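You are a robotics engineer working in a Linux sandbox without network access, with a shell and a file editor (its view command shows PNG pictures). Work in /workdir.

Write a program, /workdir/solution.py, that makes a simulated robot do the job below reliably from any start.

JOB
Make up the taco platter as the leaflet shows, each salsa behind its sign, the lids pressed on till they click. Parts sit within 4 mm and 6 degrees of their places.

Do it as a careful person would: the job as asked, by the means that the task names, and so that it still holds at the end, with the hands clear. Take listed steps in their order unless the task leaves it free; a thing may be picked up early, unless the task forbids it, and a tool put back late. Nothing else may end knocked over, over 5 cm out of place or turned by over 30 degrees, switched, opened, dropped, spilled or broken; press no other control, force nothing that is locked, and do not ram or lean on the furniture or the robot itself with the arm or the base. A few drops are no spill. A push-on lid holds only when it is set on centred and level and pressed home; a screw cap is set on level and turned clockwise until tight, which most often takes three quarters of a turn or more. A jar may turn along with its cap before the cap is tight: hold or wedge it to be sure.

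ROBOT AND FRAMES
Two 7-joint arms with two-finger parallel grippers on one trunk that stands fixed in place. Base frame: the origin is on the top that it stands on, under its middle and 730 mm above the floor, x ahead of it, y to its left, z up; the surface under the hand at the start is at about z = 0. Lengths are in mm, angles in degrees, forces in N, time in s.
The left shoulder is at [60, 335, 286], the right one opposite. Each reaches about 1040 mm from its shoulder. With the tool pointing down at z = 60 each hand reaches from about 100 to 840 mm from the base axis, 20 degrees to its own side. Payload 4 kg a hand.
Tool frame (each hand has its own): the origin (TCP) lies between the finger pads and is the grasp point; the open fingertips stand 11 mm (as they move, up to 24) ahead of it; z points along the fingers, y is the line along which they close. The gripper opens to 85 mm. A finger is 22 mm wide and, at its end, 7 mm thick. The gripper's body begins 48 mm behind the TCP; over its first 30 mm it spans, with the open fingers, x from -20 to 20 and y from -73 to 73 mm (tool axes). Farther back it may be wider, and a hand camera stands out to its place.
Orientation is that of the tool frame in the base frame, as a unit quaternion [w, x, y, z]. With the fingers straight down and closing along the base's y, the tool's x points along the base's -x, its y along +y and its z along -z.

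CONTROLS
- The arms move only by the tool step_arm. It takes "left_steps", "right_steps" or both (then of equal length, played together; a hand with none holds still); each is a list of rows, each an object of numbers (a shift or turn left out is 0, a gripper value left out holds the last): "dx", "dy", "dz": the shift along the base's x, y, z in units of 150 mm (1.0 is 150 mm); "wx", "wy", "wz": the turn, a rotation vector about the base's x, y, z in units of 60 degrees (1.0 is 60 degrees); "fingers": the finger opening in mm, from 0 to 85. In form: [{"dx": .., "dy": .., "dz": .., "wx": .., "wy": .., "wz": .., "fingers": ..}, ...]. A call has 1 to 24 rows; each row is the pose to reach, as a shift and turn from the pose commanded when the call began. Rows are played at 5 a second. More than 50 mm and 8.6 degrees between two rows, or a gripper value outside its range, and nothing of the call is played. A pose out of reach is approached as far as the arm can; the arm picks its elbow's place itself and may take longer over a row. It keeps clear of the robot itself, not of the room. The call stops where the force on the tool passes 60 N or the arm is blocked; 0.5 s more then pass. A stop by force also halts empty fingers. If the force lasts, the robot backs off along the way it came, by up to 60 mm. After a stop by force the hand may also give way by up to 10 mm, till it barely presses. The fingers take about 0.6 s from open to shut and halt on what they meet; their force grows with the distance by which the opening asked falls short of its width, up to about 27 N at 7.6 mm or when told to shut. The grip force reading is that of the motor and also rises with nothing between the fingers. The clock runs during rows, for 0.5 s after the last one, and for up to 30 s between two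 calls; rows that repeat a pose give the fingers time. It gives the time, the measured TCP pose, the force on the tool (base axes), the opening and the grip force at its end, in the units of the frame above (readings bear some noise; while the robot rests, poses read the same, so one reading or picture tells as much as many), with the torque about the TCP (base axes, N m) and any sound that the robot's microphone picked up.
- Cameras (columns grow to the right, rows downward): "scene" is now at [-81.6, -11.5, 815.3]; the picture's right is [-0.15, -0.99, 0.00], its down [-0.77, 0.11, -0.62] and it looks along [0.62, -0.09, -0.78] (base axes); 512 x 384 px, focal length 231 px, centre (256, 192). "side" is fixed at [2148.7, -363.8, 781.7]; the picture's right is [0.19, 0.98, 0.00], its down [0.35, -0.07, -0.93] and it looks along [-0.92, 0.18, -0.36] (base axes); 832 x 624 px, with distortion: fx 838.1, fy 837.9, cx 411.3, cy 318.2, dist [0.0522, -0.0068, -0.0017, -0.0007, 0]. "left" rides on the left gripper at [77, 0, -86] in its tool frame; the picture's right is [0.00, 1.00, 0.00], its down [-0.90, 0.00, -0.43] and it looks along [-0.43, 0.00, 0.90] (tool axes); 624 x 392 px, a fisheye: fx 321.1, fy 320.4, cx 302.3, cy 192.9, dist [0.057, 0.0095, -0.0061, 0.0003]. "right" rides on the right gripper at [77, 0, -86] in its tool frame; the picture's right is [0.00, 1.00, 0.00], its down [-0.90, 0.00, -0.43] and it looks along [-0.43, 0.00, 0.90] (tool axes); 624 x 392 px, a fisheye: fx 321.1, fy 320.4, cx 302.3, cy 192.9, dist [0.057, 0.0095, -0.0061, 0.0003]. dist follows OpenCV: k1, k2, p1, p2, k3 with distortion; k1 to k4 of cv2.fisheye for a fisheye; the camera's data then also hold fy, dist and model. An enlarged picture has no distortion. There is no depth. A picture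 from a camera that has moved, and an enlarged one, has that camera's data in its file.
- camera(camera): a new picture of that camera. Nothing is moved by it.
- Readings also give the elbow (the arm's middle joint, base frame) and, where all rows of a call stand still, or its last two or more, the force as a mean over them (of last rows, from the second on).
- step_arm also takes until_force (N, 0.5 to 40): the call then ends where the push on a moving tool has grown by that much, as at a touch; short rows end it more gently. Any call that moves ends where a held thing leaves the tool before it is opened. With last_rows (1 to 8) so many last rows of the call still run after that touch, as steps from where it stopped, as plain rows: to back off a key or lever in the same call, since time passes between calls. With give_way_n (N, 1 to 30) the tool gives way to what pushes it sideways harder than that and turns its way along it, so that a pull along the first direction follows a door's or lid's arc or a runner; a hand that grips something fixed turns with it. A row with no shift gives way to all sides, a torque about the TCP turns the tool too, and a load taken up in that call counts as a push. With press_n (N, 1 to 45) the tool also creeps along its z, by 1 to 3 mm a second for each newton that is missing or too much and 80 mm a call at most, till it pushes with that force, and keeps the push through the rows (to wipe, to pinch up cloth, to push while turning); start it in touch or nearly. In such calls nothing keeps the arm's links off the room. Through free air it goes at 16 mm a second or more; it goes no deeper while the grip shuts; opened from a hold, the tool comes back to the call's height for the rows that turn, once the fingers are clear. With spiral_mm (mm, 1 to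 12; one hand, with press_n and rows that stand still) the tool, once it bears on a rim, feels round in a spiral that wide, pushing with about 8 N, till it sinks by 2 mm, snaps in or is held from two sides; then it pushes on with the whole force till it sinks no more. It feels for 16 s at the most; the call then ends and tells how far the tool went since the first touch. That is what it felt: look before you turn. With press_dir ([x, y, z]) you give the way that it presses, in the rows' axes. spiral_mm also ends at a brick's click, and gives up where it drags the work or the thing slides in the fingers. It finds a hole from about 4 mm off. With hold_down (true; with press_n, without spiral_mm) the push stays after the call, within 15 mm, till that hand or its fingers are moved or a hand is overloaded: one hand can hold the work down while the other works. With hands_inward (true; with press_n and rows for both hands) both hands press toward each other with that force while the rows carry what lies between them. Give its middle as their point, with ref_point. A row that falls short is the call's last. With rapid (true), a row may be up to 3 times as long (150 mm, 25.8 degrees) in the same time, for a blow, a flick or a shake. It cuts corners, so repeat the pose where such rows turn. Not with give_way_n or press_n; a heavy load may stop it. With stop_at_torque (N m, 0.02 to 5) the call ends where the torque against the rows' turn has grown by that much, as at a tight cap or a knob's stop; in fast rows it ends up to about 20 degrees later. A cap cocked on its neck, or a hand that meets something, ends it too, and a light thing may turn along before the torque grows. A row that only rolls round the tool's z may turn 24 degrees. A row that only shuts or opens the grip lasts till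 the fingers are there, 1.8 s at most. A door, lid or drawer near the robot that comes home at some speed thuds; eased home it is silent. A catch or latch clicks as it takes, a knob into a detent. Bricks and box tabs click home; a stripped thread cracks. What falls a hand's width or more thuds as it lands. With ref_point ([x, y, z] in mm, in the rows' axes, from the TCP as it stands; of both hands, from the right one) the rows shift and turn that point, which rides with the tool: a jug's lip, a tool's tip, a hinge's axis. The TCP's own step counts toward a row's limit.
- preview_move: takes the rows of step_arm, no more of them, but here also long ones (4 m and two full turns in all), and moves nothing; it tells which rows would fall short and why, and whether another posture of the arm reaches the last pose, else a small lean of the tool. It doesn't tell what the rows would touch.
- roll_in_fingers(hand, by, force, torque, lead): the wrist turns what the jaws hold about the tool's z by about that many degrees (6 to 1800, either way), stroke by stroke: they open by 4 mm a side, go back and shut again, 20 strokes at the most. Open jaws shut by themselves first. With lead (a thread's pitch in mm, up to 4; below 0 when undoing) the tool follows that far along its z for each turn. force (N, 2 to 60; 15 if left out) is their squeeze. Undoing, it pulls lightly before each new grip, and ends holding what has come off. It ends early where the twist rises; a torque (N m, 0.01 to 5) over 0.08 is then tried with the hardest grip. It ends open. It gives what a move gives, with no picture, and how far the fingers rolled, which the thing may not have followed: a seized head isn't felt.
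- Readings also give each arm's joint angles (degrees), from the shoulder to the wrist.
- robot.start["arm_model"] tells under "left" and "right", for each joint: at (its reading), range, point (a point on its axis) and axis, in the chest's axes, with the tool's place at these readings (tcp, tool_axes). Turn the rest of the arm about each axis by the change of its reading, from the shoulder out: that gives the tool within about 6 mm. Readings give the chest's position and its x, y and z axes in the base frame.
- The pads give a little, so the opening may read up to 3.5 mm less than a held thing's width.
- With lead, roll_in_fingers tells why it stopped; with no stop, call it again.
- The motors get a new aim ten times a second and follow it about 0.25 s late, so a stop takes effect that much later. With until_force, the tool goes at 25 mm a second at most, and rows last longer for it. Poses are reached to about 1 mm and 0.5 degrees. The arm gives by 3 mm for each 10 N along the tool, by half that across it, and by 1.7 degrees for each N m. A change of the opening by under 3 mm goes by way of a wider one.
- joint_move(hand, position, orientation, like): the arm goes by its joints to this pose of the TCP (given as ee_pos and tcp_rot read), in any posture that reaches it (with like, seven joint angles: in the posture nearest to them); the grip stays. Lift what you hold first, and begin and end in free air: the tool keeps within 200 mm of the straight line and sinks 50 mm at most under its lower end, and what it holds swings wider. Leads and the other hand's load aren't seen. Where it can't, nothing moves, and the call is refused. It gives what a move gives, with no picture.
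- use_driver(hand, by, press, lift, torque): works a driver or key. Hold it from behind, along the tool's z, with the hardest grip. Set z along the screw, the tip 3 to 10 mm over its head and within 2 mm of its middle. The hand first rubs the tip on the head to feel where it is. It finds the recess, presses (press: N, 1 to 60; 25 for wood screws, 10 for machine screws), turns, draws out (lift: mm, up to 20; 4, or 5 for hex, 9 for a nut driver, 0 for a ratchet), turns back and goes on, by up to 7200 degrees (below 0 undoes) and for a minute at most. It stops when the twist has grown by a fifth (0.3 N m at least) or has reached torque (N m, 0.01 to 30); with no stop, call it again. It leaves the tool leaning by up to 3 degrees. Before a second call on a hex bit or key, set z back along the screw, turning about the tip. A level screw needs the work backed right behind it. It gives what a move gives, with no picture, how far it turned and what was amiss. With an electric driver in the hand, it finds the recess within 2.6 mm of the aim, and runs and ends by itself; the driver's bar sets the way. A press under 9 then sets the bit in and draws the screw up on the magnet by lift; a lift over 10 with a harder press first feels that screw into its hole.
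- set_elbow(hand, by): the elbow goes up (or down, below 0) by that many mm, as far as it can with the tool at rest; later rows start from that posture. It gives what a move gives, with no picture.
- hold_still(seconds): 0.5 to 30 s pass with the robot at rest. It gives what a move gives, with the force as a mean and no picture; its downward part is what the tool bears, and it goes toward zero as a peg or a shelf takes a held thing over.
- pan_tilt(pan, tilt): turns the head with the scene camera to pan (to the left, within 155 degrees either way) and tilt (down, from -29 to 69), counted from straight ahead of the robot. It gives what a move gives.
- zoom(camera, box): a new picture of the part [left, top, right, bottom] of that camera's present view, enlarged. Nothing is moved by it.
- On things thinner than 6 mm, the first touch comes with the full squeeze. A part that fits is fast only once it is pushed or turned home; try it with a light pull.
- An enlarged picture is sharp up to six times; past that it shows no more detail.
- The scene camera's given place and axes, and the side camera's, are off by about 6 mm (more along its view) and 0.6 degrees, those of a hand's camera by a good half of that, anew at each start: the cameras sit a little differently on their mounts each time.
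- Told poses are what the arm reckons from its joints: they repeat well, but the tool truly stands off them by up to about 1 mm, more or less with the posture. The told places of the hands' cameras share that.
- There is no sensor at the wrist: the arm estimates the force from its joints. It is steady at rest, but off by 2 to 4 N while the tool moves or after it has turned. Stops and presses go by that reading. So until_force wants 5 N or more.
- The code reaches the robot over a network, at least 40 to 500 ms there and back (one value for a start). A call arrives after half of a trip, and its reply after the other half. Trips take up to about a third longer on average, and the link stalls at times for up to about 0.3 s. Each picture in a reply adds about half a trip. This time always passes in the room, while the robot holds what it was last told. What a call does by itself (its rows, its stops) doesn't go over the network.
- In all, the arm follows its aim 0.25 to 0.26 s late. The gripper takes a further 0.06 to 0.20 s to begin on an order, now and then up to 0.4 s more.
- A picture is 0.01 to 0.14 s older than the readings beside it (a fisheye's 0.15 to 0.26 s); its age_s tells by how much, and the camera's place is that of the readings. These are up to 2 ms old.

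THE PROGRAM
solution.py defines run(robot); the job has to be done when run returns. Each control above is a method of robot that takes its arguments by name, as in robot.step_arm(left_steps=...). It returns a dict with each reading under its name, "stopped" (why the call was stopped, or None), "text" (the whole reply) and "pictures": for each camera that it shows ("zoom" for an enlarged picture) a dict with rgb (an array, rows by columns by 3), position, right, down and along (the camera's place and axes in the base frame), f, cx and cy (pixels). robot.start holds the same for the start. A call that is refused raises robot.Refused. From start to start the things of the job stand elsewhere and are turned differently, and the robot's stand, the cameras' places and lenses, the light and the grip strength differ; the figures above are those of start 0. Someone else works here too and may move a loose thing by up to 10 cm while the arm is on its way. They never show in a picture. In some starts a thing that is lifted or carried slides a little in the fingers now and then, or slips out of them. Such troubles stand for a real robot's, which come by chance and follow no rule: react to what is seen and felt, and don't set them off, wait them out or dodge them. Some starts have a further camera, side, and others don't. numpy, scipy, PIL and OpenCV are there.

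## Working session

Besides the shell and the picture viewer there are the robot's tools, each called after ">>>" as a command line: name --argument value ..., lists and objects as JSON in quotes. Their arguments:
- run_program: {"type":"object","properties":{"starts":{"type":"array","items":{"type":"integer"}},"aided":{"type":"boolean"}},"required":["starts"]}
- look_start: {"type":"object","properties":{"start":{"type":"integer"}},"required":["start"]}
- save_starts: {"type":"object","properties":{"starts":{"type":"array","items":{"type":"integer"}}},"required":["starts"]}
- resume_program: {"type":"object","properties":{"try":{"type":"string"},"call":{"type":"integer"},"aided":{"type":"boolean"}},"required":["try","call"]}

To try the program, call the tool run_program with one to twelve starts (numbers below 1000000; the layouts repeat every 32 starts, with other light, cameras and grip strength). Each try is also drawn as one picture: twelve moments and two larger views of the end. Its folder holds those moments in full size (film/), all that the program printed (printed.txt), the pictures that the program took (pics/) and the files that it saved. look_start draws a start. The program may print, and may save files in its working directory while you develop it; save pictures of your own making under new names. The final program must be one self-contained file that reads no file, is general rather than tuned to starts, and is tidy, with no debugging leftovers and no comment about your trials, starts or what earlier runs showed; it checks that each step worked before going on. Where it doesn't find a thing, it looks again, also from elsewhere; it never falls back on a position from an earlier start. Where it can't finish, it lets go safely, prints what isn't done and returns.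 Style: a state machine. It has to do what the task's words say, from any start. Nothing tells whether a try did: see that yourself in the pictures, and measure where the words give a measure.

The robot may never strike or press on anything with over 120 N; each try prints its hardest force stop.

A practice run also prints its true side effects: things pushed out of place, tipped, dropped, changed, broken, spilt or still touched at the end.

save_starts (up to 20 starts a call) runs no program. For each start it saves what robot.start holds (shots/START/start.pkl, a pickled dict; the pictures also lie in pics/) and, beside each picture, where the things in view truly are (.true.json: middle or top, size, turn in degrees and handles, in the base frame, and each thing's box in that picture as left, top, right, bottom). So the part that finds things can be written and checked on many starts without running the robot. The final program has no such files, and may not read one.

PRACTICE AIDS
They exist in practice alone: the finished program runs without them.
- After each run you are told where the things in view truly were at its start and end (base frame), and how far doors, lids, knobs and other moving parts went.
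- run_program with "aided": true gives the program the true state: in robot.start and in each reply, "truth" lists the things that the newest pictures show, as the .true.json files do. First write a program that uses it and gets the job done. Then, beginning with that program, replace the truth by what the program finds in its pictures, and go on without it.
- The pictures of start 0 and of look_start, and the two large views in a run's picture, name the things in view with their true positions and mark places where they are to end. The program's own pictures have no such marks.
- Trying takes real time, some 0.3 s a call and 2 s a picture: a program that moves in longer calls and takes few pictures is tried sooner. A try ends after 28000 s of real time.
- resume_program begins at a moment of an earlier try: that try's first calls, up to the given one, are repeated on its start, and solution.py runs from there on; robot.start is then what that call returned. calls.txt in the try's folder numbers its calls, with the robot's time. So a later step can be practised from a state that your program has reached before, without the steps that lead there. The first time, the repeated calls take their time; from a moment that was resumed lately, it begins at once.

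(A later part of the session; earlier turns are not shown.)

```bash
cd /workdir && ls && wc -l src/*.py && cp -r src src_029 && nproc
```

```text
build.py
c1.py
c2.py
c3.py
c4.py
cmp.py
devlib.py
devworld.py
e1.py
e2.py
e3.py
ed1.py
ed2.py
ed3.py
edit.py
g1.py
g2.py
g3.py
g4.py
g5.py
g6.py
g7.py
geofit.py
harness.py
l1.py
l2.py
l3.py
lk.py
m1.py
m2.py
mem.py
montage.py
p1.py
p2.py
par_board.pkl
pics
probe_lib.py
runs
s1.py
s2.py
s3.py
s4.py
s5.py
sh.py
shots
solution.py
src
src_021
src_023
start0
t_cal.py
t_fine.py
t_jm.py
t_job.py
t_lid.py
t_place.py
t_roll.py
t_settle.py
t_stop.py
t_survey.py
view
    94 src/a_geom.py
   410 src/b_vision.py
   345 src/c_parts.py
   266 src/d_arm.py
   326 src/e_world.py
   152 src/f_survey.py
   208 src/g_grips.py
   258 src/h_porter.py
   261 src/i_job.py
  2320 total
2
```

```bash
cd /workdir && cat src/a_geom.py src/d_arm.py
```

```text
import collections
import contextlib
import copy
import enum
import functools
import heapq
import itertools

import cv2
import numpy as np
from scipy.optimize import linear_sum_assignment
from scipy.spatial import ConvexHull, QhullError
from scipy.spatial.transform import Rotation

X, Y, Z = np.eye(3)


# ---------------------------------------------------------------- rigid frames

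def frame(position=(0, 0, 0), rotation=None):
    matrix = np.eye(4)
    matrix[:3, 3] = position
    if rotation is not None:
        matrix[:3, :3] = rotation
    return matrix


def turn(axis, degrees):
    return Rotation.from_rotvec(np.asarray(axis, float) * degrees, degrees=True).as_matrix()


def turn_between(a, b):
    """The smallest rotation that takes direction a to direction b."""
    return turn(unit(np.cross(unit(a), unit(b))), angle_between(a, b))


def nudge(six):
    """A frame from a shift in mm and a rotation vector in degrees."""
    return frame(six[:3], turn(six[3:6], 1.0))


def rotation_vector(rotation):
    return Rotation.from_matrix(rotation).as_rotvec(degrees=True)


def step_between(a, b):
    """The shift and the turn, along the base's axes, that take one frame to another."""
    return np.r_[b[:3, 3] - a[:3, 3], rotation_vector(b[:3, :3] @ a[:3, :3].T)]


def stepped(matrix, step):
    return frame(matrix[:3, 3] + step[:3], turn(step[3:], 1.0) @ matrix[:3, :3])


def inverse(matrix):
    rotation = matrix[:3, :3].T
    return frame(-rotation @ matrix[:3, 3], rotation)


def carry(matrix, points):
    return np.asarray(points, float) @ matrix[:3, :3].T + matrix[:3, 3]


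def shifted(matrix, shift):
    return frame(matrix[:3, 3] + shift, matrix[:3, :3])


def unit(vector):
    vector = np.asarray(vector, float)
    return vector / (np.linalg.norm(vector, axis=-1, keepdims=True) + 1e-12)


def azimuth(vector):
    return float(np.degrees(np.arctan2(vector[1], vector[0])))


def angle_between(a, b):
    return float(np.degrees(np.arccos(np.clip(unit(a) @ unit(b), -1, 1))))


def angle_apart(a, b):
    return float(np.linalg.norm(rotation_vector(a[:3, :3] @ b[:3, :3].T)))


def wrapped(degrees, period=360.0):
    return (degrees + period / 2) % period - period / 2


def spin(degrees):
    return frame(rotation=turn(Z, degrees))


def heading(degrees):
    return turn(Z, degrees) @ X


# ---------------------------------------------------------------- arms and hand cameras

UPPER_ARM, FOREARM, WRIST_TO_TCP = 420.8, 314.4, 309.5
DOWN = np.diag([1.0, -1.0, -1.0])
ROW_UNITS = np.array([150.0] * 3 + [60.0] * 3)


class Setback(Exception):
    """A step did not go as planned; the robot is safe and may try again."""


def tip_depth(opening):
    """How far the fingertips stand ahead of the TCP at an opening."""
    return 11.0 + np.sqrt(57.5 ** 2 - (opening / 2 - 5.5) ** 2) - 44.0


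def aimed(yaw, lean=0.0):
    """The tool pointing down with its camera toward `yaw`, its fingers leaning that way by `lean`."""
    return turn(Z, yaw) @ turn(Y, -lean) @ DOWN


def lean_and_yaw(rotation):
    """Splits a tool's rotation into a lean (a rotation vector in the yawed frame) and a yaw."""
    lean = turn_between(-Z, rotation[:, 2])
    yaw = azimuth(lean.T @ rotation[:, 0])
    return rotation_vector(lean) @ turn(Z, yaw), yaw


def gripper_hulls(opening, margin):
    """The corners of the gripper's convex pieces in the tool frame; sections list (y, z, half of x)."""
    tip, y = tip_depth(opening), opening / 2
    pad = [(y, tip, 11), (y + 7.5, tip, 11), (y + 14, tip - 20, 11), (y + 15, tip - 38, 14), (y, tip - 38, 11)]
    inner = [(y + 2, tip - 38, 19), (y + 16, tip - 36, 19), (20, -68, 19), (6, -68, 19)]
    outer = [(y + 12, tip - 38, 14), (y + 30, tip - 47, 14), (71, -66, 14), (40, -70, 14)]
    palm = [(0, -50, 20), (30, -58, 20), (45, -75, 30), (0, -66, 36), (0, -75, 36)]
    hulls = [np.array([(end * half, side * a, b) for a, b, half in section for end in (-1, 1)])
             for side in (-1, 1) for section in (pad, inner, outer, palm)]
    return [hull + margin * np.sign(hull - hull.mean(0)) for hull in hulls]


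def gripper_balls(opening):
    """Balls (x, y, z, radius) in the tool frame that stand for the fingers, hand, camera and wrist."""
    tip = tip_depth(opening)
    section = [(1, 1, 1), (6.5, 1, 1), (4, 9, 4), (5, 16, 4), (9, 24, 5), (9, 33, 6), (22, 50, 8)]
    balls = [(x * (11 - radius + 4 * (back > 30)), side * (opening / 2 + y), tip - back, radius)
             for y, back, radius in section for x in (-1, 0, 1) for side in (-1, 1)]
    balls += [(0, y, z, 20) for y in (-53, -20, 20, 53) for z in (-68, -90)]
    balls += [(0, 0, z, 46) for z in (-112, -150, -190, -230, -270, -310)]
    balls += [(x, y, -104, 20) for x in (50, 82) for y in (-28, 0, 28)]
    return np.array(balls, float)


class Rig:
    """The robot with its latest readings, and the sounds heard since they were last cleared."""

    def __init__(self, robot):
        self.robot = robot
        self.readings, self.sounds = dict(robot.start), ""
        self.hands = {side: Hand(self, side) for side in ("left", "right")}

    def call(self, control, **arguments):
        try:
            reply = getattr(self.robot, control)(**arguments)
        except self.robot.Refused as refusal:
            raise Setback(f"{control} was refused: {refusal}") from refusal
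        self.readings.update(reply)
        self.sounds += str(reply.get("heard") or "")
        return reply


class Hand:
    """One arm with its gripper and its camera. `offset` makes its readings agree with the other arm's."""

    def __init__(self, rig, side):
        self.rig, self.side = rig, side
        self.outward = 1.0 if side == "left" else -1.0
        start = rig.robot.start
        self.shoulder = np.array(start["chest position"]) + start["arm_model"][side]["point"][1]
        self.offset = np.zeros(3)
        self.lens = Shot(start["pictures"][side])
        self.camera_in_tool = inverse(self.tool) @ self.lens.told
        self.mount = np.eye(4)
        self.gains = np.ones(3)
        self.aim = self.tool

    def reading(self, name):
        return self.rig.readings[f"{self.side}_{name}"]

    @property
    def tool(self):
        w, x, y, z = self.reading("tcp_rot")
        return frame(self.reading("ee_pos") + self.offset, Rotation.from_quat([x, y, z, w]).as_matrix())

    @property
    def opening(self):
        return float(self.reading("width"))

    @property
    def force(self):
        return np.array(self.reading("wrist_force"), float)

    # -- posture

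    def joints_at(self, tool):
        """The elbow and the wrist for a tool pose, with the elbow as high as it goes."""
        wrist = tool[:3, 3] - WRIST_TO_TCP * tool[:3, 2]
        line = wrist - self.shoulder
        span = np.clip(np.linalg.norm(line), 120.0, UPPER_ARM + FOREARM - 0.1)
        along = (UPPER_ARM ** 2 - FOREARM ** 2 + span ** 2) / (2 * span)
        up = unit(Z - unit(line) * unit(line)[2])
        return self.shoulder + unit(line) * along + up * np.sqrt(max(UPPER_ARM ** 2 - along ** 2, 0)), wrist

    def bearing(self, tool):
        return azimuth(tool[:3, 3] - WRIST_TO_TCP * tool[:3, 2] - self.shoulder)

    def twist(self, tool):
        """The tool's yaw from the way that the arm points; the last joint ends near 180 either way."""
        return wrapped(lean_and_yaw(tool[:3, :3])[1] - self.bearing(tool))

    def strain(self, tool):
        """Zero for an easy posture, above 1 for one that the arm cannot be trusted to take."""
        elbow, wrist = self.joints_at(tool)
        span = np.linalg.norm(wrist - self.shoulder)
        bend = angle_between(wrist - elbow, tool[:3, 2])
        across = max(-self.outward * (0.4 * tool[1, 3] + 0.6 * wrist[1]), -self.outward * tool[1, 3] - 50)
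        stretch = np.interp(span, (0, 335, 672, 710, 728, 1148), (5.4, 0, 0, 0.9, 1, 11))
        return max(stretch, (bend - 98) / 14, (abs(self.twist(tool)) - 125) / 43, (across - 140) / 70)

    def arm_balls(self, tool):
        elbow, wrist = self.joints_at(tool)
        links = [np.linspace(self.shoulder, elbow, 5)[2:], np.linspace(elbow, wrist, 7)[1:]]
        return np.column_stack([np.vstack(links), np.full(9, 58.0)])

    def slope(self, tool):
        """How far the upper arm leans forward; near zero, the shoulder's two upright joints wind against each other."""
        upper = self.joints_at(tool)[0] - self.shoulder
        return float(np.degrees(np.arctan2(upper @ heading(self.bearing(tool)), upper[2])))

    @property
    def wound(self):
        joints = self.reading("joint angles")
        return abs(joints[2]) > 62 or abs(joints[4]) > 100

    def lift_elbow(self):
        if np.linalg.norm(self.joints_at(self.tool)[0] - self.reading("elbow")) > 65:
            self.rig.call("set_elbow", hand=self.side, by=150)
            self.aim = self.tool

    def raised(self, bearing, reach):
        """The tool as it is turned now, high over the bench with the wrist at a bearing and a reach from the shoulder."""
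        rotation = turn(Z, bearing - self.bearing(self.tool)) @ self.tool[:3, :3]
        position = self.shoulder + reach * heading(bearing) + WRIST_TO_TCP * rotation[:, 2]
        return frame((*position[:2], 370.0), rotation)

    def unwind(self, goal):
        """Goes by the joints to a pose, into the plain posture there."""
        like = [-self.outward * self.bearing(goal), self.slope(goal), 0, 95, 0, 70, -self.outward * self.twist(goal)]
        x, y, z, w = Rotation.from_matrix(goal[:3, :3]).as_quat()
        self.rig.call("joint_move", hand=self.side, position=[float(v) for v in goal[:3, 3]],
                      orientation=[float(v) for v in (w, x, y, z)], like=[float(v) for v in like])
        self.aim = self.tool

    # -- moving

    def between(self, start, goal, pace=40.0, swing=7.5, twist=None):
        """Poses from after `start` to `goal`; the yaw goes the way round that the last joint allows."""
        (lean_a, yaw_a), (lean_b, yaw_b) = lean_and_yaw(start[:3, :3]), lean_and_yaw(goal[:3, :3])
        twist = self.twist(start) if twist is None else twist
        yaw = self.twist(goal) - twist + wrapped(self.bearing(goal) - self.bearing(start))
        if abs(wrapped(yaw_b - yaw_a)) < 6:
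            yaw = wrapped(yaw_b - yaw_a)
        shift = goal[:3, 3] - start[:3, 3]
        count = int(max(np.linalg.norm(shift) / pace, (abs(yaw) + np.linalg.norm(lean_b - lean_a)) / swing)) + 1
        return [frame(start[:3, 3] + t * shift, turn(Z, yaw_a + t * yaw) @ turn(lean_a + t * (lean_b - lean_a), 1.0) @ DOWN)
                for t in np.arange(1, count + 1) / count]

    def through(self, waypoints, pace=40.0):
        """Poses from where the tool is, through the waypoints."""
        poses = [self.tool]
        joint = -self.outward * self.reading("joint angles")[6]
        twist = joint + wrapped(self.twist(self.tool) - joint)
        for goal in waypoints:
            start = poses[-1]
            poses += [start] * (len(poses) > 1) + self.between(start, goal, pace, twist=twist)
            same_yaw = abs(wrapped(self.twist(goal) - twist)) < 6
            twist = twist + wrapped(self.twist(goal) - twist) if same_yaw else self.twist(goal)
        return poses[1:]

    def play(self, poses, fingers=None, rest=1, **options):
        """Plays poses as rows; returns the last reply, which tells of any stop.

        Rows count from the commanded pose, which `aim` follows. The arm settles up to 1 mm off
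        that pose by chance, so the measured pose only draws `aim` a little toward itself.
        """
        poses = list(poses) + [poses[-1]] * rest
        while poses:
            batch, poses = poses[:22], poses[22:]
            rows = [dict(zip(("dx", "dy", "dz", "wx", "wy", "wz"), map(float, step_between(self.aim, pose) / ROW_UNITS)))
                    for pose in batch]
            if fingers is not None:
                rows = [dict(row, fingers=float(np.clip(fingers, 0, 85))) for row in rows]
            reply = self.rig.call("step_arm", **{f"{self.side}_steps": rows}, **options)
            miss = step_between(batch[-1], self.tool)
            if reply["stopped"] or np.abs(miss).max() > 6:
                self.aim = batch[-1] if options and not reply["stopped"] else self.tool
                break
            self.aim = stepped(batch[-1], 0.3 * miss)
        return reply

    def run(self, poses, fingers=None):
        stopped = self.play(poses, fingers)["stopped"]
        if stopped:
            raise Setback(f"the {self.side} arm was stopped ({stopped})")
        self.confirm(poses[-1])

    def move(self, *waypoints, fingers=None, pace=40.0):
        self.run(self.through(waypoints, pace), fingers)

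    def confirm(self, goal):
        if np.abs(step_between(goal, self.tool)).max() > 6:
            raise Setback(f"the {self.side} arm fell short")

    def trim(self, goal, within=0.5):
        """Repeats a move until the tool has settled close to the pose."""
        for _ in range(3):
            miss = step_between(goal, self.tool)
            if np.abs(miss[:2]).max() < within and abs(miss[2]) < 1.5 * within and np.abs(miss[3:]).max() < 0.6 * within:
                break
            self.move(goal)

    def feel(self, force, *legs):
        """Goes gently by (pose, pace) legs until something is met, and ends barely pressing on it."""
        poses = [self.tool]
        for goal, pace in legs:
            poses += self.between(poses[-1], goal, pace)
        stopped = self.play(poses[1:], until_force=force)["stopped"]
        if not stopped and np.linalg.norm(step_between(poses[-1], self.tool)[:3]) > 3:
            self.play([self.tool])

    def set_fingers(self, opening):
        return self.play([self.aim], opening, rest=0)

    # -- seeing

    def viewpoint(self, target, distance, yaw, lean=0.0, above=9.0):
        """The tool pose from which the camera sees a point `above` degrees over the picture's middle."""
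        rotation = aimed(yaw, lean)
        sight = self.camera_in_tool[:3, :3] @ turn(X, above) @ Z
        return frame(target - rotation @ (self.camera_in_tool[:3, 3] + distance * sight), rotation)

    def look(self, points=None):
        """A picture: enlarged to hold the points, or the camera's whole view."""
        if points is None:
            picture = self.rig.call("camera", camera=self.side)["pictures"][self.side]
        else:
            pixels = self.lens.pixels(carry(inverse(self.tool @ self.camera_in_tool @ self.mount), points))
            low = np.clip(pixels.min(0) - 3, 0, self.lens.size - 40)
            high = np.clip(pixels.max(0) + 3, low + 40, self.lens.size)
            picture = self.rig.call("zoom", camera=self.side, box=[int(v) for v in np.r_[low, high]])["pictures"]["zoom"]
        shot = Shot(picture, self.mount, self.gains)
        shot.tool = frame(self.tool[:3, 3], shot.told[:3, :3] @ self.camera_in_tool[:3, :3].T)
        shot.told = shot.tool @ self.camera_in_tool
        shot.blinds = [hull_planes(carry(shot.tool, hull)) for hull in gripper_hulls(self.opening + 3.4, 1.2)]
        return shot
```

```bash
cd /workdir && cat src/g_grips.py
```

```text
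# ---------------------------------------------------------------- choosing how to hold a thing

CRUISE, WORST_GRIP = 96.0, 60.0


class Place:
    """Where a thing is to rest: an offset from a landmark, which is another place or the board.

    `lip` is how far above its seat the thing first meets what guides it in.
    """

    def __init__(self, name, kind, offset, lip, landmark=None):
        self.name, self.kind, self.offset, self.lip, self.landmark = name, kind, offset, lip, landmark
        self.thing = None

    def pose(self, world):
        return (world.board if self.landmark is None else self.landmark.thing.pose) @ self.offset


def stopover(world, kind, pose):
    return Place("stopover", kind, inverse(world.board) @ pose, SLOT_HEIGHT)


class Grip:
    """One way to take a thing and set it down: `hold` is the tool's pose in the thing's frame.

    The spins turn that frame about its own axis; the gaps are the fingers' room on either side.
    """

    def __init__(self, cost, hand, hold, take, put):
        self.cost, self.hand, self.hold = cost, hand, hold
        (self.take_spin, self.take_gap), (self.put_spin, self.put_gap) = take, put


def hold_on(kind, contact, lean):
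    """The tool's pose on a thing, with the pads' lowest corner at its floor and close under the contact."""
    rotation = aimed(0.0, lean)
    sin, cos, way = np.sin(np.radians(abs(lean))), np.cos(np.radians(lean)), 1.0 if lean >= 0 else -1.0
    depth = (contact[2] - kind.floor - 11 * sin) / cos
    ahead = max(depth * sin - 11 * cos, -2.5 * cos / max(sin, 1e-6))
    corner = np.array([contact[0] + way * ahead, contact[1], kind.floor])
    return frame(corner - rotation @ (-way * 11, 0, tip_depth(kind.width)), rotation)


@functools.cache
def holds(kind, contacts):
    """The tool's poses on a kind of thing with their costs, the straightest first."""
    count = int(kind.most_lean / 5)
    shares = sorted(np.arange(-count, count + 1) / max(count, 1), key=abs)
    return [(6 * share ** 2 + 0.04 * max(0.0, -share * kind.most_lean),
             spin(side) @ hold_on(kind, turn(Z, side) @ contact, share * kind.most_lean))
            for share in shares for contact in contacts for side in ((0, 180) if isinstance(kind, Fallen) else (0,))]


def lifted(tool, rise):
    """The tool raised in the plane of its pads."""
    way = Z - tool[:3, 1] * np.clip(tool[2, 1], -0.5, 0.5)
    return shifted(tool, way * rise / way[2])


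def over(tool, load=None):
    """The tool raised until its fingers and its load clear everything that stands on the bench."""
    points = np.array([(x, y, 24.0) for x in (-11, 11) for y in (-45, 45)])
    lowest = carry(tool, points if load is None else np.vstack([points, load]))[:, 2].min()
    return lifted(tool, max(CRUISE - lowest, 12.0))


def drawn_back(tool, by=65.0):
    return tool @ frame((0, 0, -by))


def rate(hand, tool, width, load, solids):
    """The cost of gripping or letting go at a tool pose, and the gap that the fingers can open by."""
    high = over(tool, load)
    strain = max(hand.strain(tool), hand.strain(high))
    if strain > 1:
        return np.inf, 0.0
    ramp = [lifted(tool, rise) for rise in (0, 10, 22, 40)] + [high]
    fixed = np.vstack([carry_balls(tool, gripper_balls(width)), hand.arm_balls(tool), hand.arm_balls(high)])
    best = (np.inf, 0.0)
    for gap in (9.0, 6.0, 3.5):
        body = gripper_balls(width + 2 * gap)
        room = clearance(solids, np.vstack([fixed] + [carry_balls(pose, body) for pose in ramp]), 4.0)
        if room > -3:
            best = min(best, (6 * strain ** 2 + 0.35 * (9 - gap) + 0.7 * (4 - room) ** 2, gap))
        if room >= 4:
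            break
    return best


def best_spin(hand, kind, hold, pose, spins, solids, bound):
    """The cost of holding a thing at a pose, with its best spin and gap; None for these where it exceeds the bound."""
    options, load = [], carry(inverse(hold), kind.corners)
    for degrees in spins if bound > 0 else ():
        tool = pose @ spin(degrees) @ hold
        ease = 0.006 * abs(hand.twist(tool)) + (angle_between(tool[:3, 2], -Z) / 40) ** 2 + 20 * tool[2, 1] ** 2
        ease += 0.04 * max(0.0, 12 - hand.slope(shifted(tool, 90 * Z)))
        options.append((ease + 6 * hand.strain(tool) ** 2, ease, degrees, tool))
    found = (bound, None)
    for least, ease, degrees, tool in sorted(options, key=lambda option: option[0]):
        if least < found[0]:
            cost, gap = rate(hand, tool, kind.width, load, solids)
            found = min(found, (cost + ease, (degrees, gap)), key=lambda option: option[0])
    return found


def shunned(hand, hold, failed):
    return sum(2.0 for grip in failed if grip.hand is hand and angle_apart(grip.hold, hold) < 8)


def plan_grip(hands, thing, target, solids, failed=()):
    """The best grip by which one hand can bring a thing to a pose, or None; it shuns grips like the failed ones."""
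    kind, best = thing.kind, None
    for (base, hold), hand in itertools.product(holds(kind, kind.grip_at), hands):
        base += shunned(hand, hold, failed)
        bound = (best.cost if best else WORST_GRIP) - base
        put_cost, put = best_spin(hand, kind, hold, target, kind.spins(), solids, bound)
        take_cost, take = best_spin(hand, kind, hold, thing.pose, kind.spins(), solids, bound - put_cost)
        if take:
            best = Grip(base + put_cost + take_cost, hand, hold, take, put)
    return best


class Handover:
    """Plans how one hand picks up a fallen thing and the other takes it over to bring it to a pose."""
    GAP, COST = 7.0, 3.0

    def __init__(self, world, giver, taker, kind, target, solids):
        self.giver, self.taker, self.kind, self.solids = giver, taker, kind, solids
        self.point = np.array([np.clip(world.board[0, 3] - 185, 400, 500), 0.0, 180.0])
        self.puts = []
        for base, hold in holds(kind.proper, kind.proper.catch_at or kind.proper.grip_at):
            cost, put = best_spin(taker, kind.proper, hold, target, kind.proper.spins(), solids, WORST_GRIP)
            self.puts += [(base + cost, hold, put)] * (put is not None)
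        self.puts.sort(key=lambda option: option[0])

    def pick(self, thing, failed):
        """The giver's best grip, or None."""
        takes, best = [], None
        for base, hold in holds(self.kind, self.kind.grip_at) if self.puts else ():
            cost, take = best_spin(self.giver, self.kind, hold, thing.pose, [0.0], self.solids, WORST_GRIP)
            takes += [(base + cost + shunned(self.giver, hold, failed), hold, take)] * (take is not None)
        for cost, hold, take in sorted(takes, key=lambda option: option[0]):
            catch, _ = self.catch(hold, (best.cost if best else WORST_GRIP) - self.COST - cost)
            if catch:
                best = Grip(self.COST + cost + catch.cost, self.giver, hold, take, (0.0, self.GAP))
        return best

    def catch(self, given, bound=WORST_GRIP):
        """The taker's best grip on a thing that the giver holds at `given`, and the giver's tool pose for it."""
        proper, given, best = self.kind.proper, inverse(self.kind.own) @ given, (None, None)
        hindrance = gripper_solids(given, self.kind.width, self.kind.width + 2 * self.GAP)
        body = np.vstack([gripper_balls(proper.width), gripper_balls(proper.width + 2 * self.GAP)])
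        for (base, hold, put), degrees in itertools.product(self.puts, proper.spins()):
            caught = spin(degrees) @ hold
            room = clearance(hindrance, carry_balls(caught, body), 12.0) if base < bound else 0.0
            for yaw in (0, -20, 20, -40, 40) if room > 3 else ():
                meeting = self.meeting(given, caught, yaw)
                cost = base + 0.03 * abs(yaw) + 0.08 * (12 - room) ** 2
                if cost < bound:
                    cost += self.effort(self.giver, meeting @ given) + self.effort(self.taker, meeting @ caught)
                if cost < bound:
                    bound, best = cost, (Grip(cost, self.taker, hold, (degrees, self.GAP), put), meeting @ given)
        return best

    def meeting(self, given, caught, yaw):
        """The thing's pose at which both tools lean alike, each toward its own side."""
        up, across = unit(-given[:3, 2] - caught[:3, 2]), unit(caught[:3, 2] - given[:3, 2]) * self.giver.outward
        return frame(self.point, turn(Z, yaw) @ np.array([np.cross(across, up), across, up]))

    def effort(self, hand, tool):
        strain = max(hand.strain(tool), hand.strain(drawn_back(tool)))
        if strain > 0.9 or clearance(self.solids, np.vstack([carry_balls(tool, gripper_balls(85.0)), hand.arm_balls(tool)])) < 10:
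            return np.inf
        return 6 * strain ** 2 + 0.006 * abs(hand.twist(tool))


def bare_spots(world, kind, clutter, solids):
    """Poses in which a thing can rest on the bare mat, the roomiest first and none much like another."""
    found = []
    for x, y in itertools.product(np.arange(MAT[0][0] + 45, MAT[0][1] - 40, 20), np.arange(MAT[1][0] + 50, MAT[1][1] - 45, 20)):
        point = world.on_bench(x, y, MAT_TOP)
        inside = np.all((point[:2] > clutter[:, :2].min(0)) & (point[:2] < clutter[:, :2].max(0)))
        if inside and clearance(solids, np.r_[point[:2], MAT_TOP + 12, 0.0][None]) > 5:
            near = clutter[np.linalg.norm(clutter[:, :2] - point[:2], axis=1) < kind.radius + 50]
            for attitude in kind.attitudes(kind.tilts()[0], 45.0):
                pose = frame(point, world.board[:3, :3]) @ attitude
                room = clearance(Thing(kind, pose).solids(), near, 45.0) if len(near) else 45.0
                found += [(room - 0.02 * abs(y), pose)] * (room > 10)
    spots = []
    for _, pose in sorted(found, key=lambda option: -option[0]):
        if all(np.linalg.norm(pose[:3, 3] - spot[:3, 3]) > 90 or angle_apart(pose, spot) > 20 for spot in spots):
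            spots.append(pose)
    return spots


def platter(order):
    """The places of the platter, in the order of the leaflet's steps."""
    rack = Place("rack", RACK, frame((*RACK_AT, 0)), PIN_HEIGHT)
    rail = Place("rail", RAIL, frame((*RAIL_AT, 0)), PIN_HEIGHT)
    tacos = [Place(f"taco {k + 1}", TACO, frame((0, y, 3)), 28.0, rack) for k, y in enumerate(VALLEYS[::-1])]
    limes = [Place(f"lime {k + 1}", LIME, frame((x, y, 0)), 7.0) for k, (x, y) in enumerate(RINGS[::-1])]
    cups = [Place(f"{colour} cup", CUPS[colour], frame((0, y, 0)), 14.0, rail) for colour, y in zip(order, STATIONS)]
    lids = [Place(f"lid of the {cup.name}", LID, frame((0, 0, LID_SEAT)), 9.0, cup) for cup in cups]
    signs = [Place(f"{colour} sign", SIGNS[colour], frame((SLOT_X, y, 0)), SLOT_HEIGHT) for colour, y in zip(order, STATIONS)]
    return [rack, rail] + tacos + limes + cups + lids + signs
```

```bash
cd /workdir && cat src/h_porter.py
```

```text
# ---------------------------------------------------------------- taking and placing

def misfit(thing, seat):
    """How far a thing is from a seat, as a share of what is accepted."""
    pose = thing.kind.turned_like(thing.pose, seat)
    shift = np.linalg.norm(carry(pose, thing.kind.middle) - carry(seat, thing.kind.middle))
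    return max(shift / 3.0, angle_apart(pose, seat) / 4.0)


class Porter:
    """Carries one thing to one place.

    `held` is the thing's pose in the tool frame while it is gripped; `skew` takes the board to where
    the arm finds it in its posture over the place.
    """

    def __init__(self, scout, thing, place, grip, failed):
        self.scout, self.world, self.hand = scout, scout.world, grip.hand
        self.thing, self.kind, self.place, self.grip, self.failed = thing, thing.kind, place, grip, failed
        self.held = self.origin = self.seat = None
        self.skew = np.eye(4)

    @property
    def load(self):
        return carry(self.held, self.kind.corners)

    @property
    def holding(self):
        return self.held is not None and self.kind.width - self.kind.squeeze + 1.2 < self.hand.opening < self.kind.width + 4

    def replan(self):
        return plan_grip([self.hand], self.thing, self.place.pose(self.world), self.world.solids(self.thing), self.failed)

    def approach(self):
        """Measures the thing from two sides and ends above it, with the grip that suits it then."""
        thing, kind, world, hand = self.thing, self.kind, self.world, self.hand
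        self.scout.engage(hand)
        tool = thing.pose @ spin(self.grip.take_spin) @ self.grip.hold
        leans = np.clip(-lean_and_yaw(tool[:3, :3])[0][1], -10, 30) + np.array([0, -12, 12])
        world.travel(hand, world.vantage(hand, thing.middle, 190 + 0.6 * kind.radius, None, leans, 14.0, tool), fingers=85)
        far = hand.look(thing.surroundings(30))
        measure(thing, [far], world)
        for _ in range(3):
            grip = self.replan()
            if grip is None:
                raise Setback(f"the {kind.title} cannot be gripped as planned")
            self.grip, planned = grip, thing.pose
            hand.set_fingers(kind.width + 2 * grip.take_gap)
            world.travel(hand, over(thing.pose @ spin(grip.take_spin) @ grip.hold))
            measure(thing, [far, hand.look(thing.surroundings(15))], world)
            if misfit(thing, planned) < 2.5:
                break
        self.origin = thing.pose = thing.pose @ spin(grip.take_spin)

    def take(self):
        self.hand.move(over(self.thing.pose @ self.grip.hold))
        self.close_on()
        self.rise(self.load)
        self.check_grip()

    def close_on(self):
        """Goes in gently, sees that the thing is between the fingers and grips it."""
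        thing, kind, hand = self.thing, self.kind, self.hand
        goal = thing.pose @ self.grip.hold
        hand.feel(7.0, (goal, 5.0))
        if np.linalg.norm(step_between(goal, hand.tool)[:3]) > 3.5:
            raise Setback(f"the fingers met something at the {kind.title}")
        if kind.floor < 1:
            hand.feel(5.5, (shifted(goal, -12 * Z), 1.2))
            goal[2, 3] = hand.tool[2, 3] + tip_depth(kind.width) - tip_depth(hand.opening) + kind.floor
        hand.trim(goal)
        shot = self.world.masked(hand.look(thing.surroundings(10)), thing)
        if edge_support(kind.outline, [shot], fit(kind.outline, [shot], thing.pose, (2, 2, 2, 2, 2, 2), (3, 2, 1.5, 1)))[0] < 0.25:
            raise Setback(f"the {kind.title} is not between the fingers")
        hand.set_fingers(kind.width - kind.squeeze)
        self.held = inverse(hand.tool) @ thing.pose
        self.held[1, 3] = inverse(self.grip.hold)[1, 3]
        self.check_grip()

    def check_grip(self):
        if not self.holding:
            raise Setback(f"the {self.kind.title} is not in the grip")

    def rise(self, load=None):
        hand = self.hand
        start, clear = hand.tool, shifted(hand.tool, 18 * Z)
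        top = shifted(clear, max(1.0, over(start, load)[2, 3] - clear[2, 3]) * Z)
        hand.run(hand.between(start, clear, 7.0) + hand.between(clear, top, 20.0))

    def see_load(self, shot):
        """Finds how the thing sits in the fingers, in which it may have slid."""
        outline, start, axes = self.kind.gripped(self.hand.opening), shot.tool @ self.held, shot.tool[:3, :3]
        options = []
        for spread, reaches, doubt in (((0.6, 0.5, 0.5, 0.4, 0.5, 0.5), (1.5, 1, 1), 0.0),
                                       ((2, 0.5, 3, 1.0, 5, 1.0), (4, 3, 2, 1.5, 1, 1), 0.04),
                                       ((8, 0.5, 8, 1.0, 14, 1.0), (12, 10, 8, 6, 4, 3, 2, 1.5, 1, 1), 0.1)):
            pose = fit(outline, [shot], start, spread, reaches, axes)
            options.append((edge_support(outline, [shot], pose)[0] - doubt, pose))
        support, pose = max(options, key=lambda option: option[0])
        if support < 0.25:
            raise Setback(f"the {self.kind.title} sits badly in the fingers")
        self.held, self.thing.pose = inverse(shot.tool) @ pose, pose

    def see_place(self, shots):
        """Finds the place anew from the board and its landmark, as this camera sees them from here."""
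        world, landmark = self.world, self.place.landmark and self.place.landmark.thing

        def refit(outline, start, spread, *ignored):
            views = [world.masked(shot, self.thing, *ignored) for shot in shots]
            for view in views if self.kind is not LID else ():
                view.blinds += [solid.planes for solid in Thing(self.kind, view.tool @ self.held).solids()]
            pose = fit(outline, views, start, spread, (3, 2, 1.5, 1, 0.8))
            support, count = edge_support(outline, views, pose)
            return (pose if support > 0.25 else start), (support > 0.25 or count < 40)

        pose, seen = refit(BOARD, world.board, (2, 2, 0.7, 0.15, 0.15, 0.5))
        self.skew = pose @ inverse(world.board)
        if landmark:
            pose, seen_too = refit(landmark.kind.outline, self.skew @ landmark.pose, (1.5, 1.5, 0.5, 0.15, 0.15, 0.4), landmark)
            seen = seen or seen_too
        if not seen and self.place.name != "stopover":
            raise Setback(f"the place of the {self.place.name} is not seen where it was")
        return pose @ self.place.offset

    def hover(self):
        """Brings the thing close above its seat, by what the camera shows of both."""
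        thing, hand, shots = self.thing, self.hand, []
        for _ in range(4):
            self.check_grip()
            shots.append(hand.look(np.vstack([Thing(self.kind, pose).surroundings(45) for pose in (self.seat, hand.tool @ self.held)])))
            self.see_load(shots[-1])
            self.seat = self.see_place(shots[-2:]) @ spin(self.grip.put_spin)
            self.held = inverse(shots[-1].tool) @ self.kind.turned_like(thing.pose, self.seat)
            goal = shifted(self.seat @ inverse(self.held), (self.place.lip + 4) * Z)
            off = np.linalg.norm(carry(shots[-1].tool, self.load) - carry(goal, self.load), axis=1).max()
            if off > 0.5:
                hand.move(goal, pace=15.0)
                hand.trim(goal)
            if off < 1.2:
                break

    def put(self):
        """Carries the thing over and lowers it until it is felt to rest in its seat."""
        hand, world = self.hand, self.world
        self.seat, hand.rig.sounds = self.place.pose(world) @ spin(self.grip.put_spin), ""
        world.travel(hand, over(self.seat @ inverse(self.held), self.load), load=self.load, ignored=[self.thing])
        for _ in range(3):
            self.hover()
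            goal = self.seat @ inverse(self.held)
            hand.feel(5.5, (shifted(goal, 3 * Z), 3.0), (shifted(goal, -9 * Z), 1.2))
            self.check_grip()
            if self.clicked or hand.tool[2, 3] - goal[2, 3] < min(0.55 * self.place.lip, 6.0) and self.press_home(goal):
                return
            hand.move(shifted(goal, (self.place.lip + 4) * Z), pace=6.0)
        raise Setback(f"the {self.kind.title} does not go into its place")

    @property
    def clicked(self):
        """Whether a lid has been heard to snap onto its cup."""
        return self.kind is LID and self.seat is not None and any(word in self.hand.rig.sounds for word in ("snap", "click"))

    def press_home(self, goal):
        """Presses a lid until it clicks; other things need no pressing."""
        if self.kind is not LID or self.place.landmark is None:
            return True
        for force in (8.0, 14.0, 22.0, 32.0):
            if not self.clicked:
                self.hand.feel(force, (shifted(goal, -(8 + 0.6 * force) * Z), 1.5))
        return self.clicked

    def let_go(self):
        hand = self.hand
        if self.held is not None:
            self.thing.pose, self.held = hand.tool @ self.held, None
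            hand.set_fingers(max(hand.opening + 6, self.kind.width + 2 * self.grip.put_gap))
        self.rise()

    def release(self):
        """Lets go and returns whether the thing is seen to stay in its seat."""
        thing, hand = self.thing, self.hand
        self.let_go()
        thing.pose = thing.seat = self.kind.turned_like(self.seat, self.place.pose(self.world))
        if not self.clicked:
            measure(thing, [hand.look(thing.surroundings(25))], self.world)
        seated = misfit(thing, self.seat) < 1
        thing.pose, thing.seat = inverse(self.skew) @ thing.pose, inverse(self.skew) @ thing.seat
        return seated

    def put_back(self):
        """Sets the thing down where it was taken."""
        if self.origin is None:
            raise Setback("it came from the other hand")
        hand, goal = self.hand, self.origin @ inverse(self.held)
        self.rise(self.load)
        self.world.travel(hand, over(goal, self.load), load=self.load, ignored=[self.thing])
        hand.trim(over(goal, self.load))
        hand.feel(5.5, (shifted(goal, 14 * Z), 5.0), (shifted(goal, -6 * Z), 2.0))
        self.let_go()

    def set_down(self):
        """Lowers the thing onto whatever is under it."""
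        hand = self.hand
        hand.feel(5.5, (shifted(hand.tool, -(carry(hand.tool, self.load)[:, 2].min() + 4) * Z), 4.0))
        self.let_go()


class Giver(Porter):
    """Picks up a fallen thing and hands it over, so that the other hand holds it the right way up."""

    def __init__(self, scout, thing, place, grip, failed, handover):
        super().__init__(scout, thing, place, grip, failed)
        self.kind, self.handover, self.taker = handover.kind, handover, None

    def replan(self):
        return self.handover.pick(self.thing, self.failed)

    def approach(self):
        self.thing.fall()
        super().approach()

    def present(self):
        """Holds the thing out to the other hand, and returns the grip for that hand."""
        for _ in range(2):
            self.see_load(self.hand.look(Thing(self.kind, self.hand.tool @ self.held).surroundings(25)))
            grip, tool = self.handover.catch(inverse(self.held))
            if grip is None:
                raise Setback(f"the {self.kind.title} cannot be handed over as it sits in the fingers")
            self.world.travel(self.hand, tool, load=self.load, ignored=[self.thing])
            self.check_grip()
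        self.thing.pose = self.hand.tool @ self.held
        return grip

    def hand_over(self):
        """Has the other hand grip the thing; if that fails, that hand leaves again and this one still holds it."""
        thing, world, grip = self.thing, self.world, self.present()
        other = grip.hand
        thing.restore()
        thing.pose = thing.pose @ spin(grip.take_spin)
        taker = Porter(self.scout, thing, self.place, grip, self.failed)
        world.other_hand = gripper_solids(self.hand.tool, self.hand.opening + 3)
        try:
            world.travel(other, drawn_back(thing.pose @ grip.hold), fingers=taker.kind.width + 2 * grip.take_gap)
            taker.close_on()
        except Setback:
            self.withdraw(taker)
            raise
        finally:
            world.other_hand = []
        return taker

    def withdraw(self, porter):
        """Opens one of the two hands and takes it away from the other."""
        porter.held = None
        porter.hand.set_fingers(porter.kind.width + 2 * Handover.GAP)
        porter.hand.move(drawn_back(porter.hand.tool), pace=12.0)
        self.scout.park(porter.hand)
```

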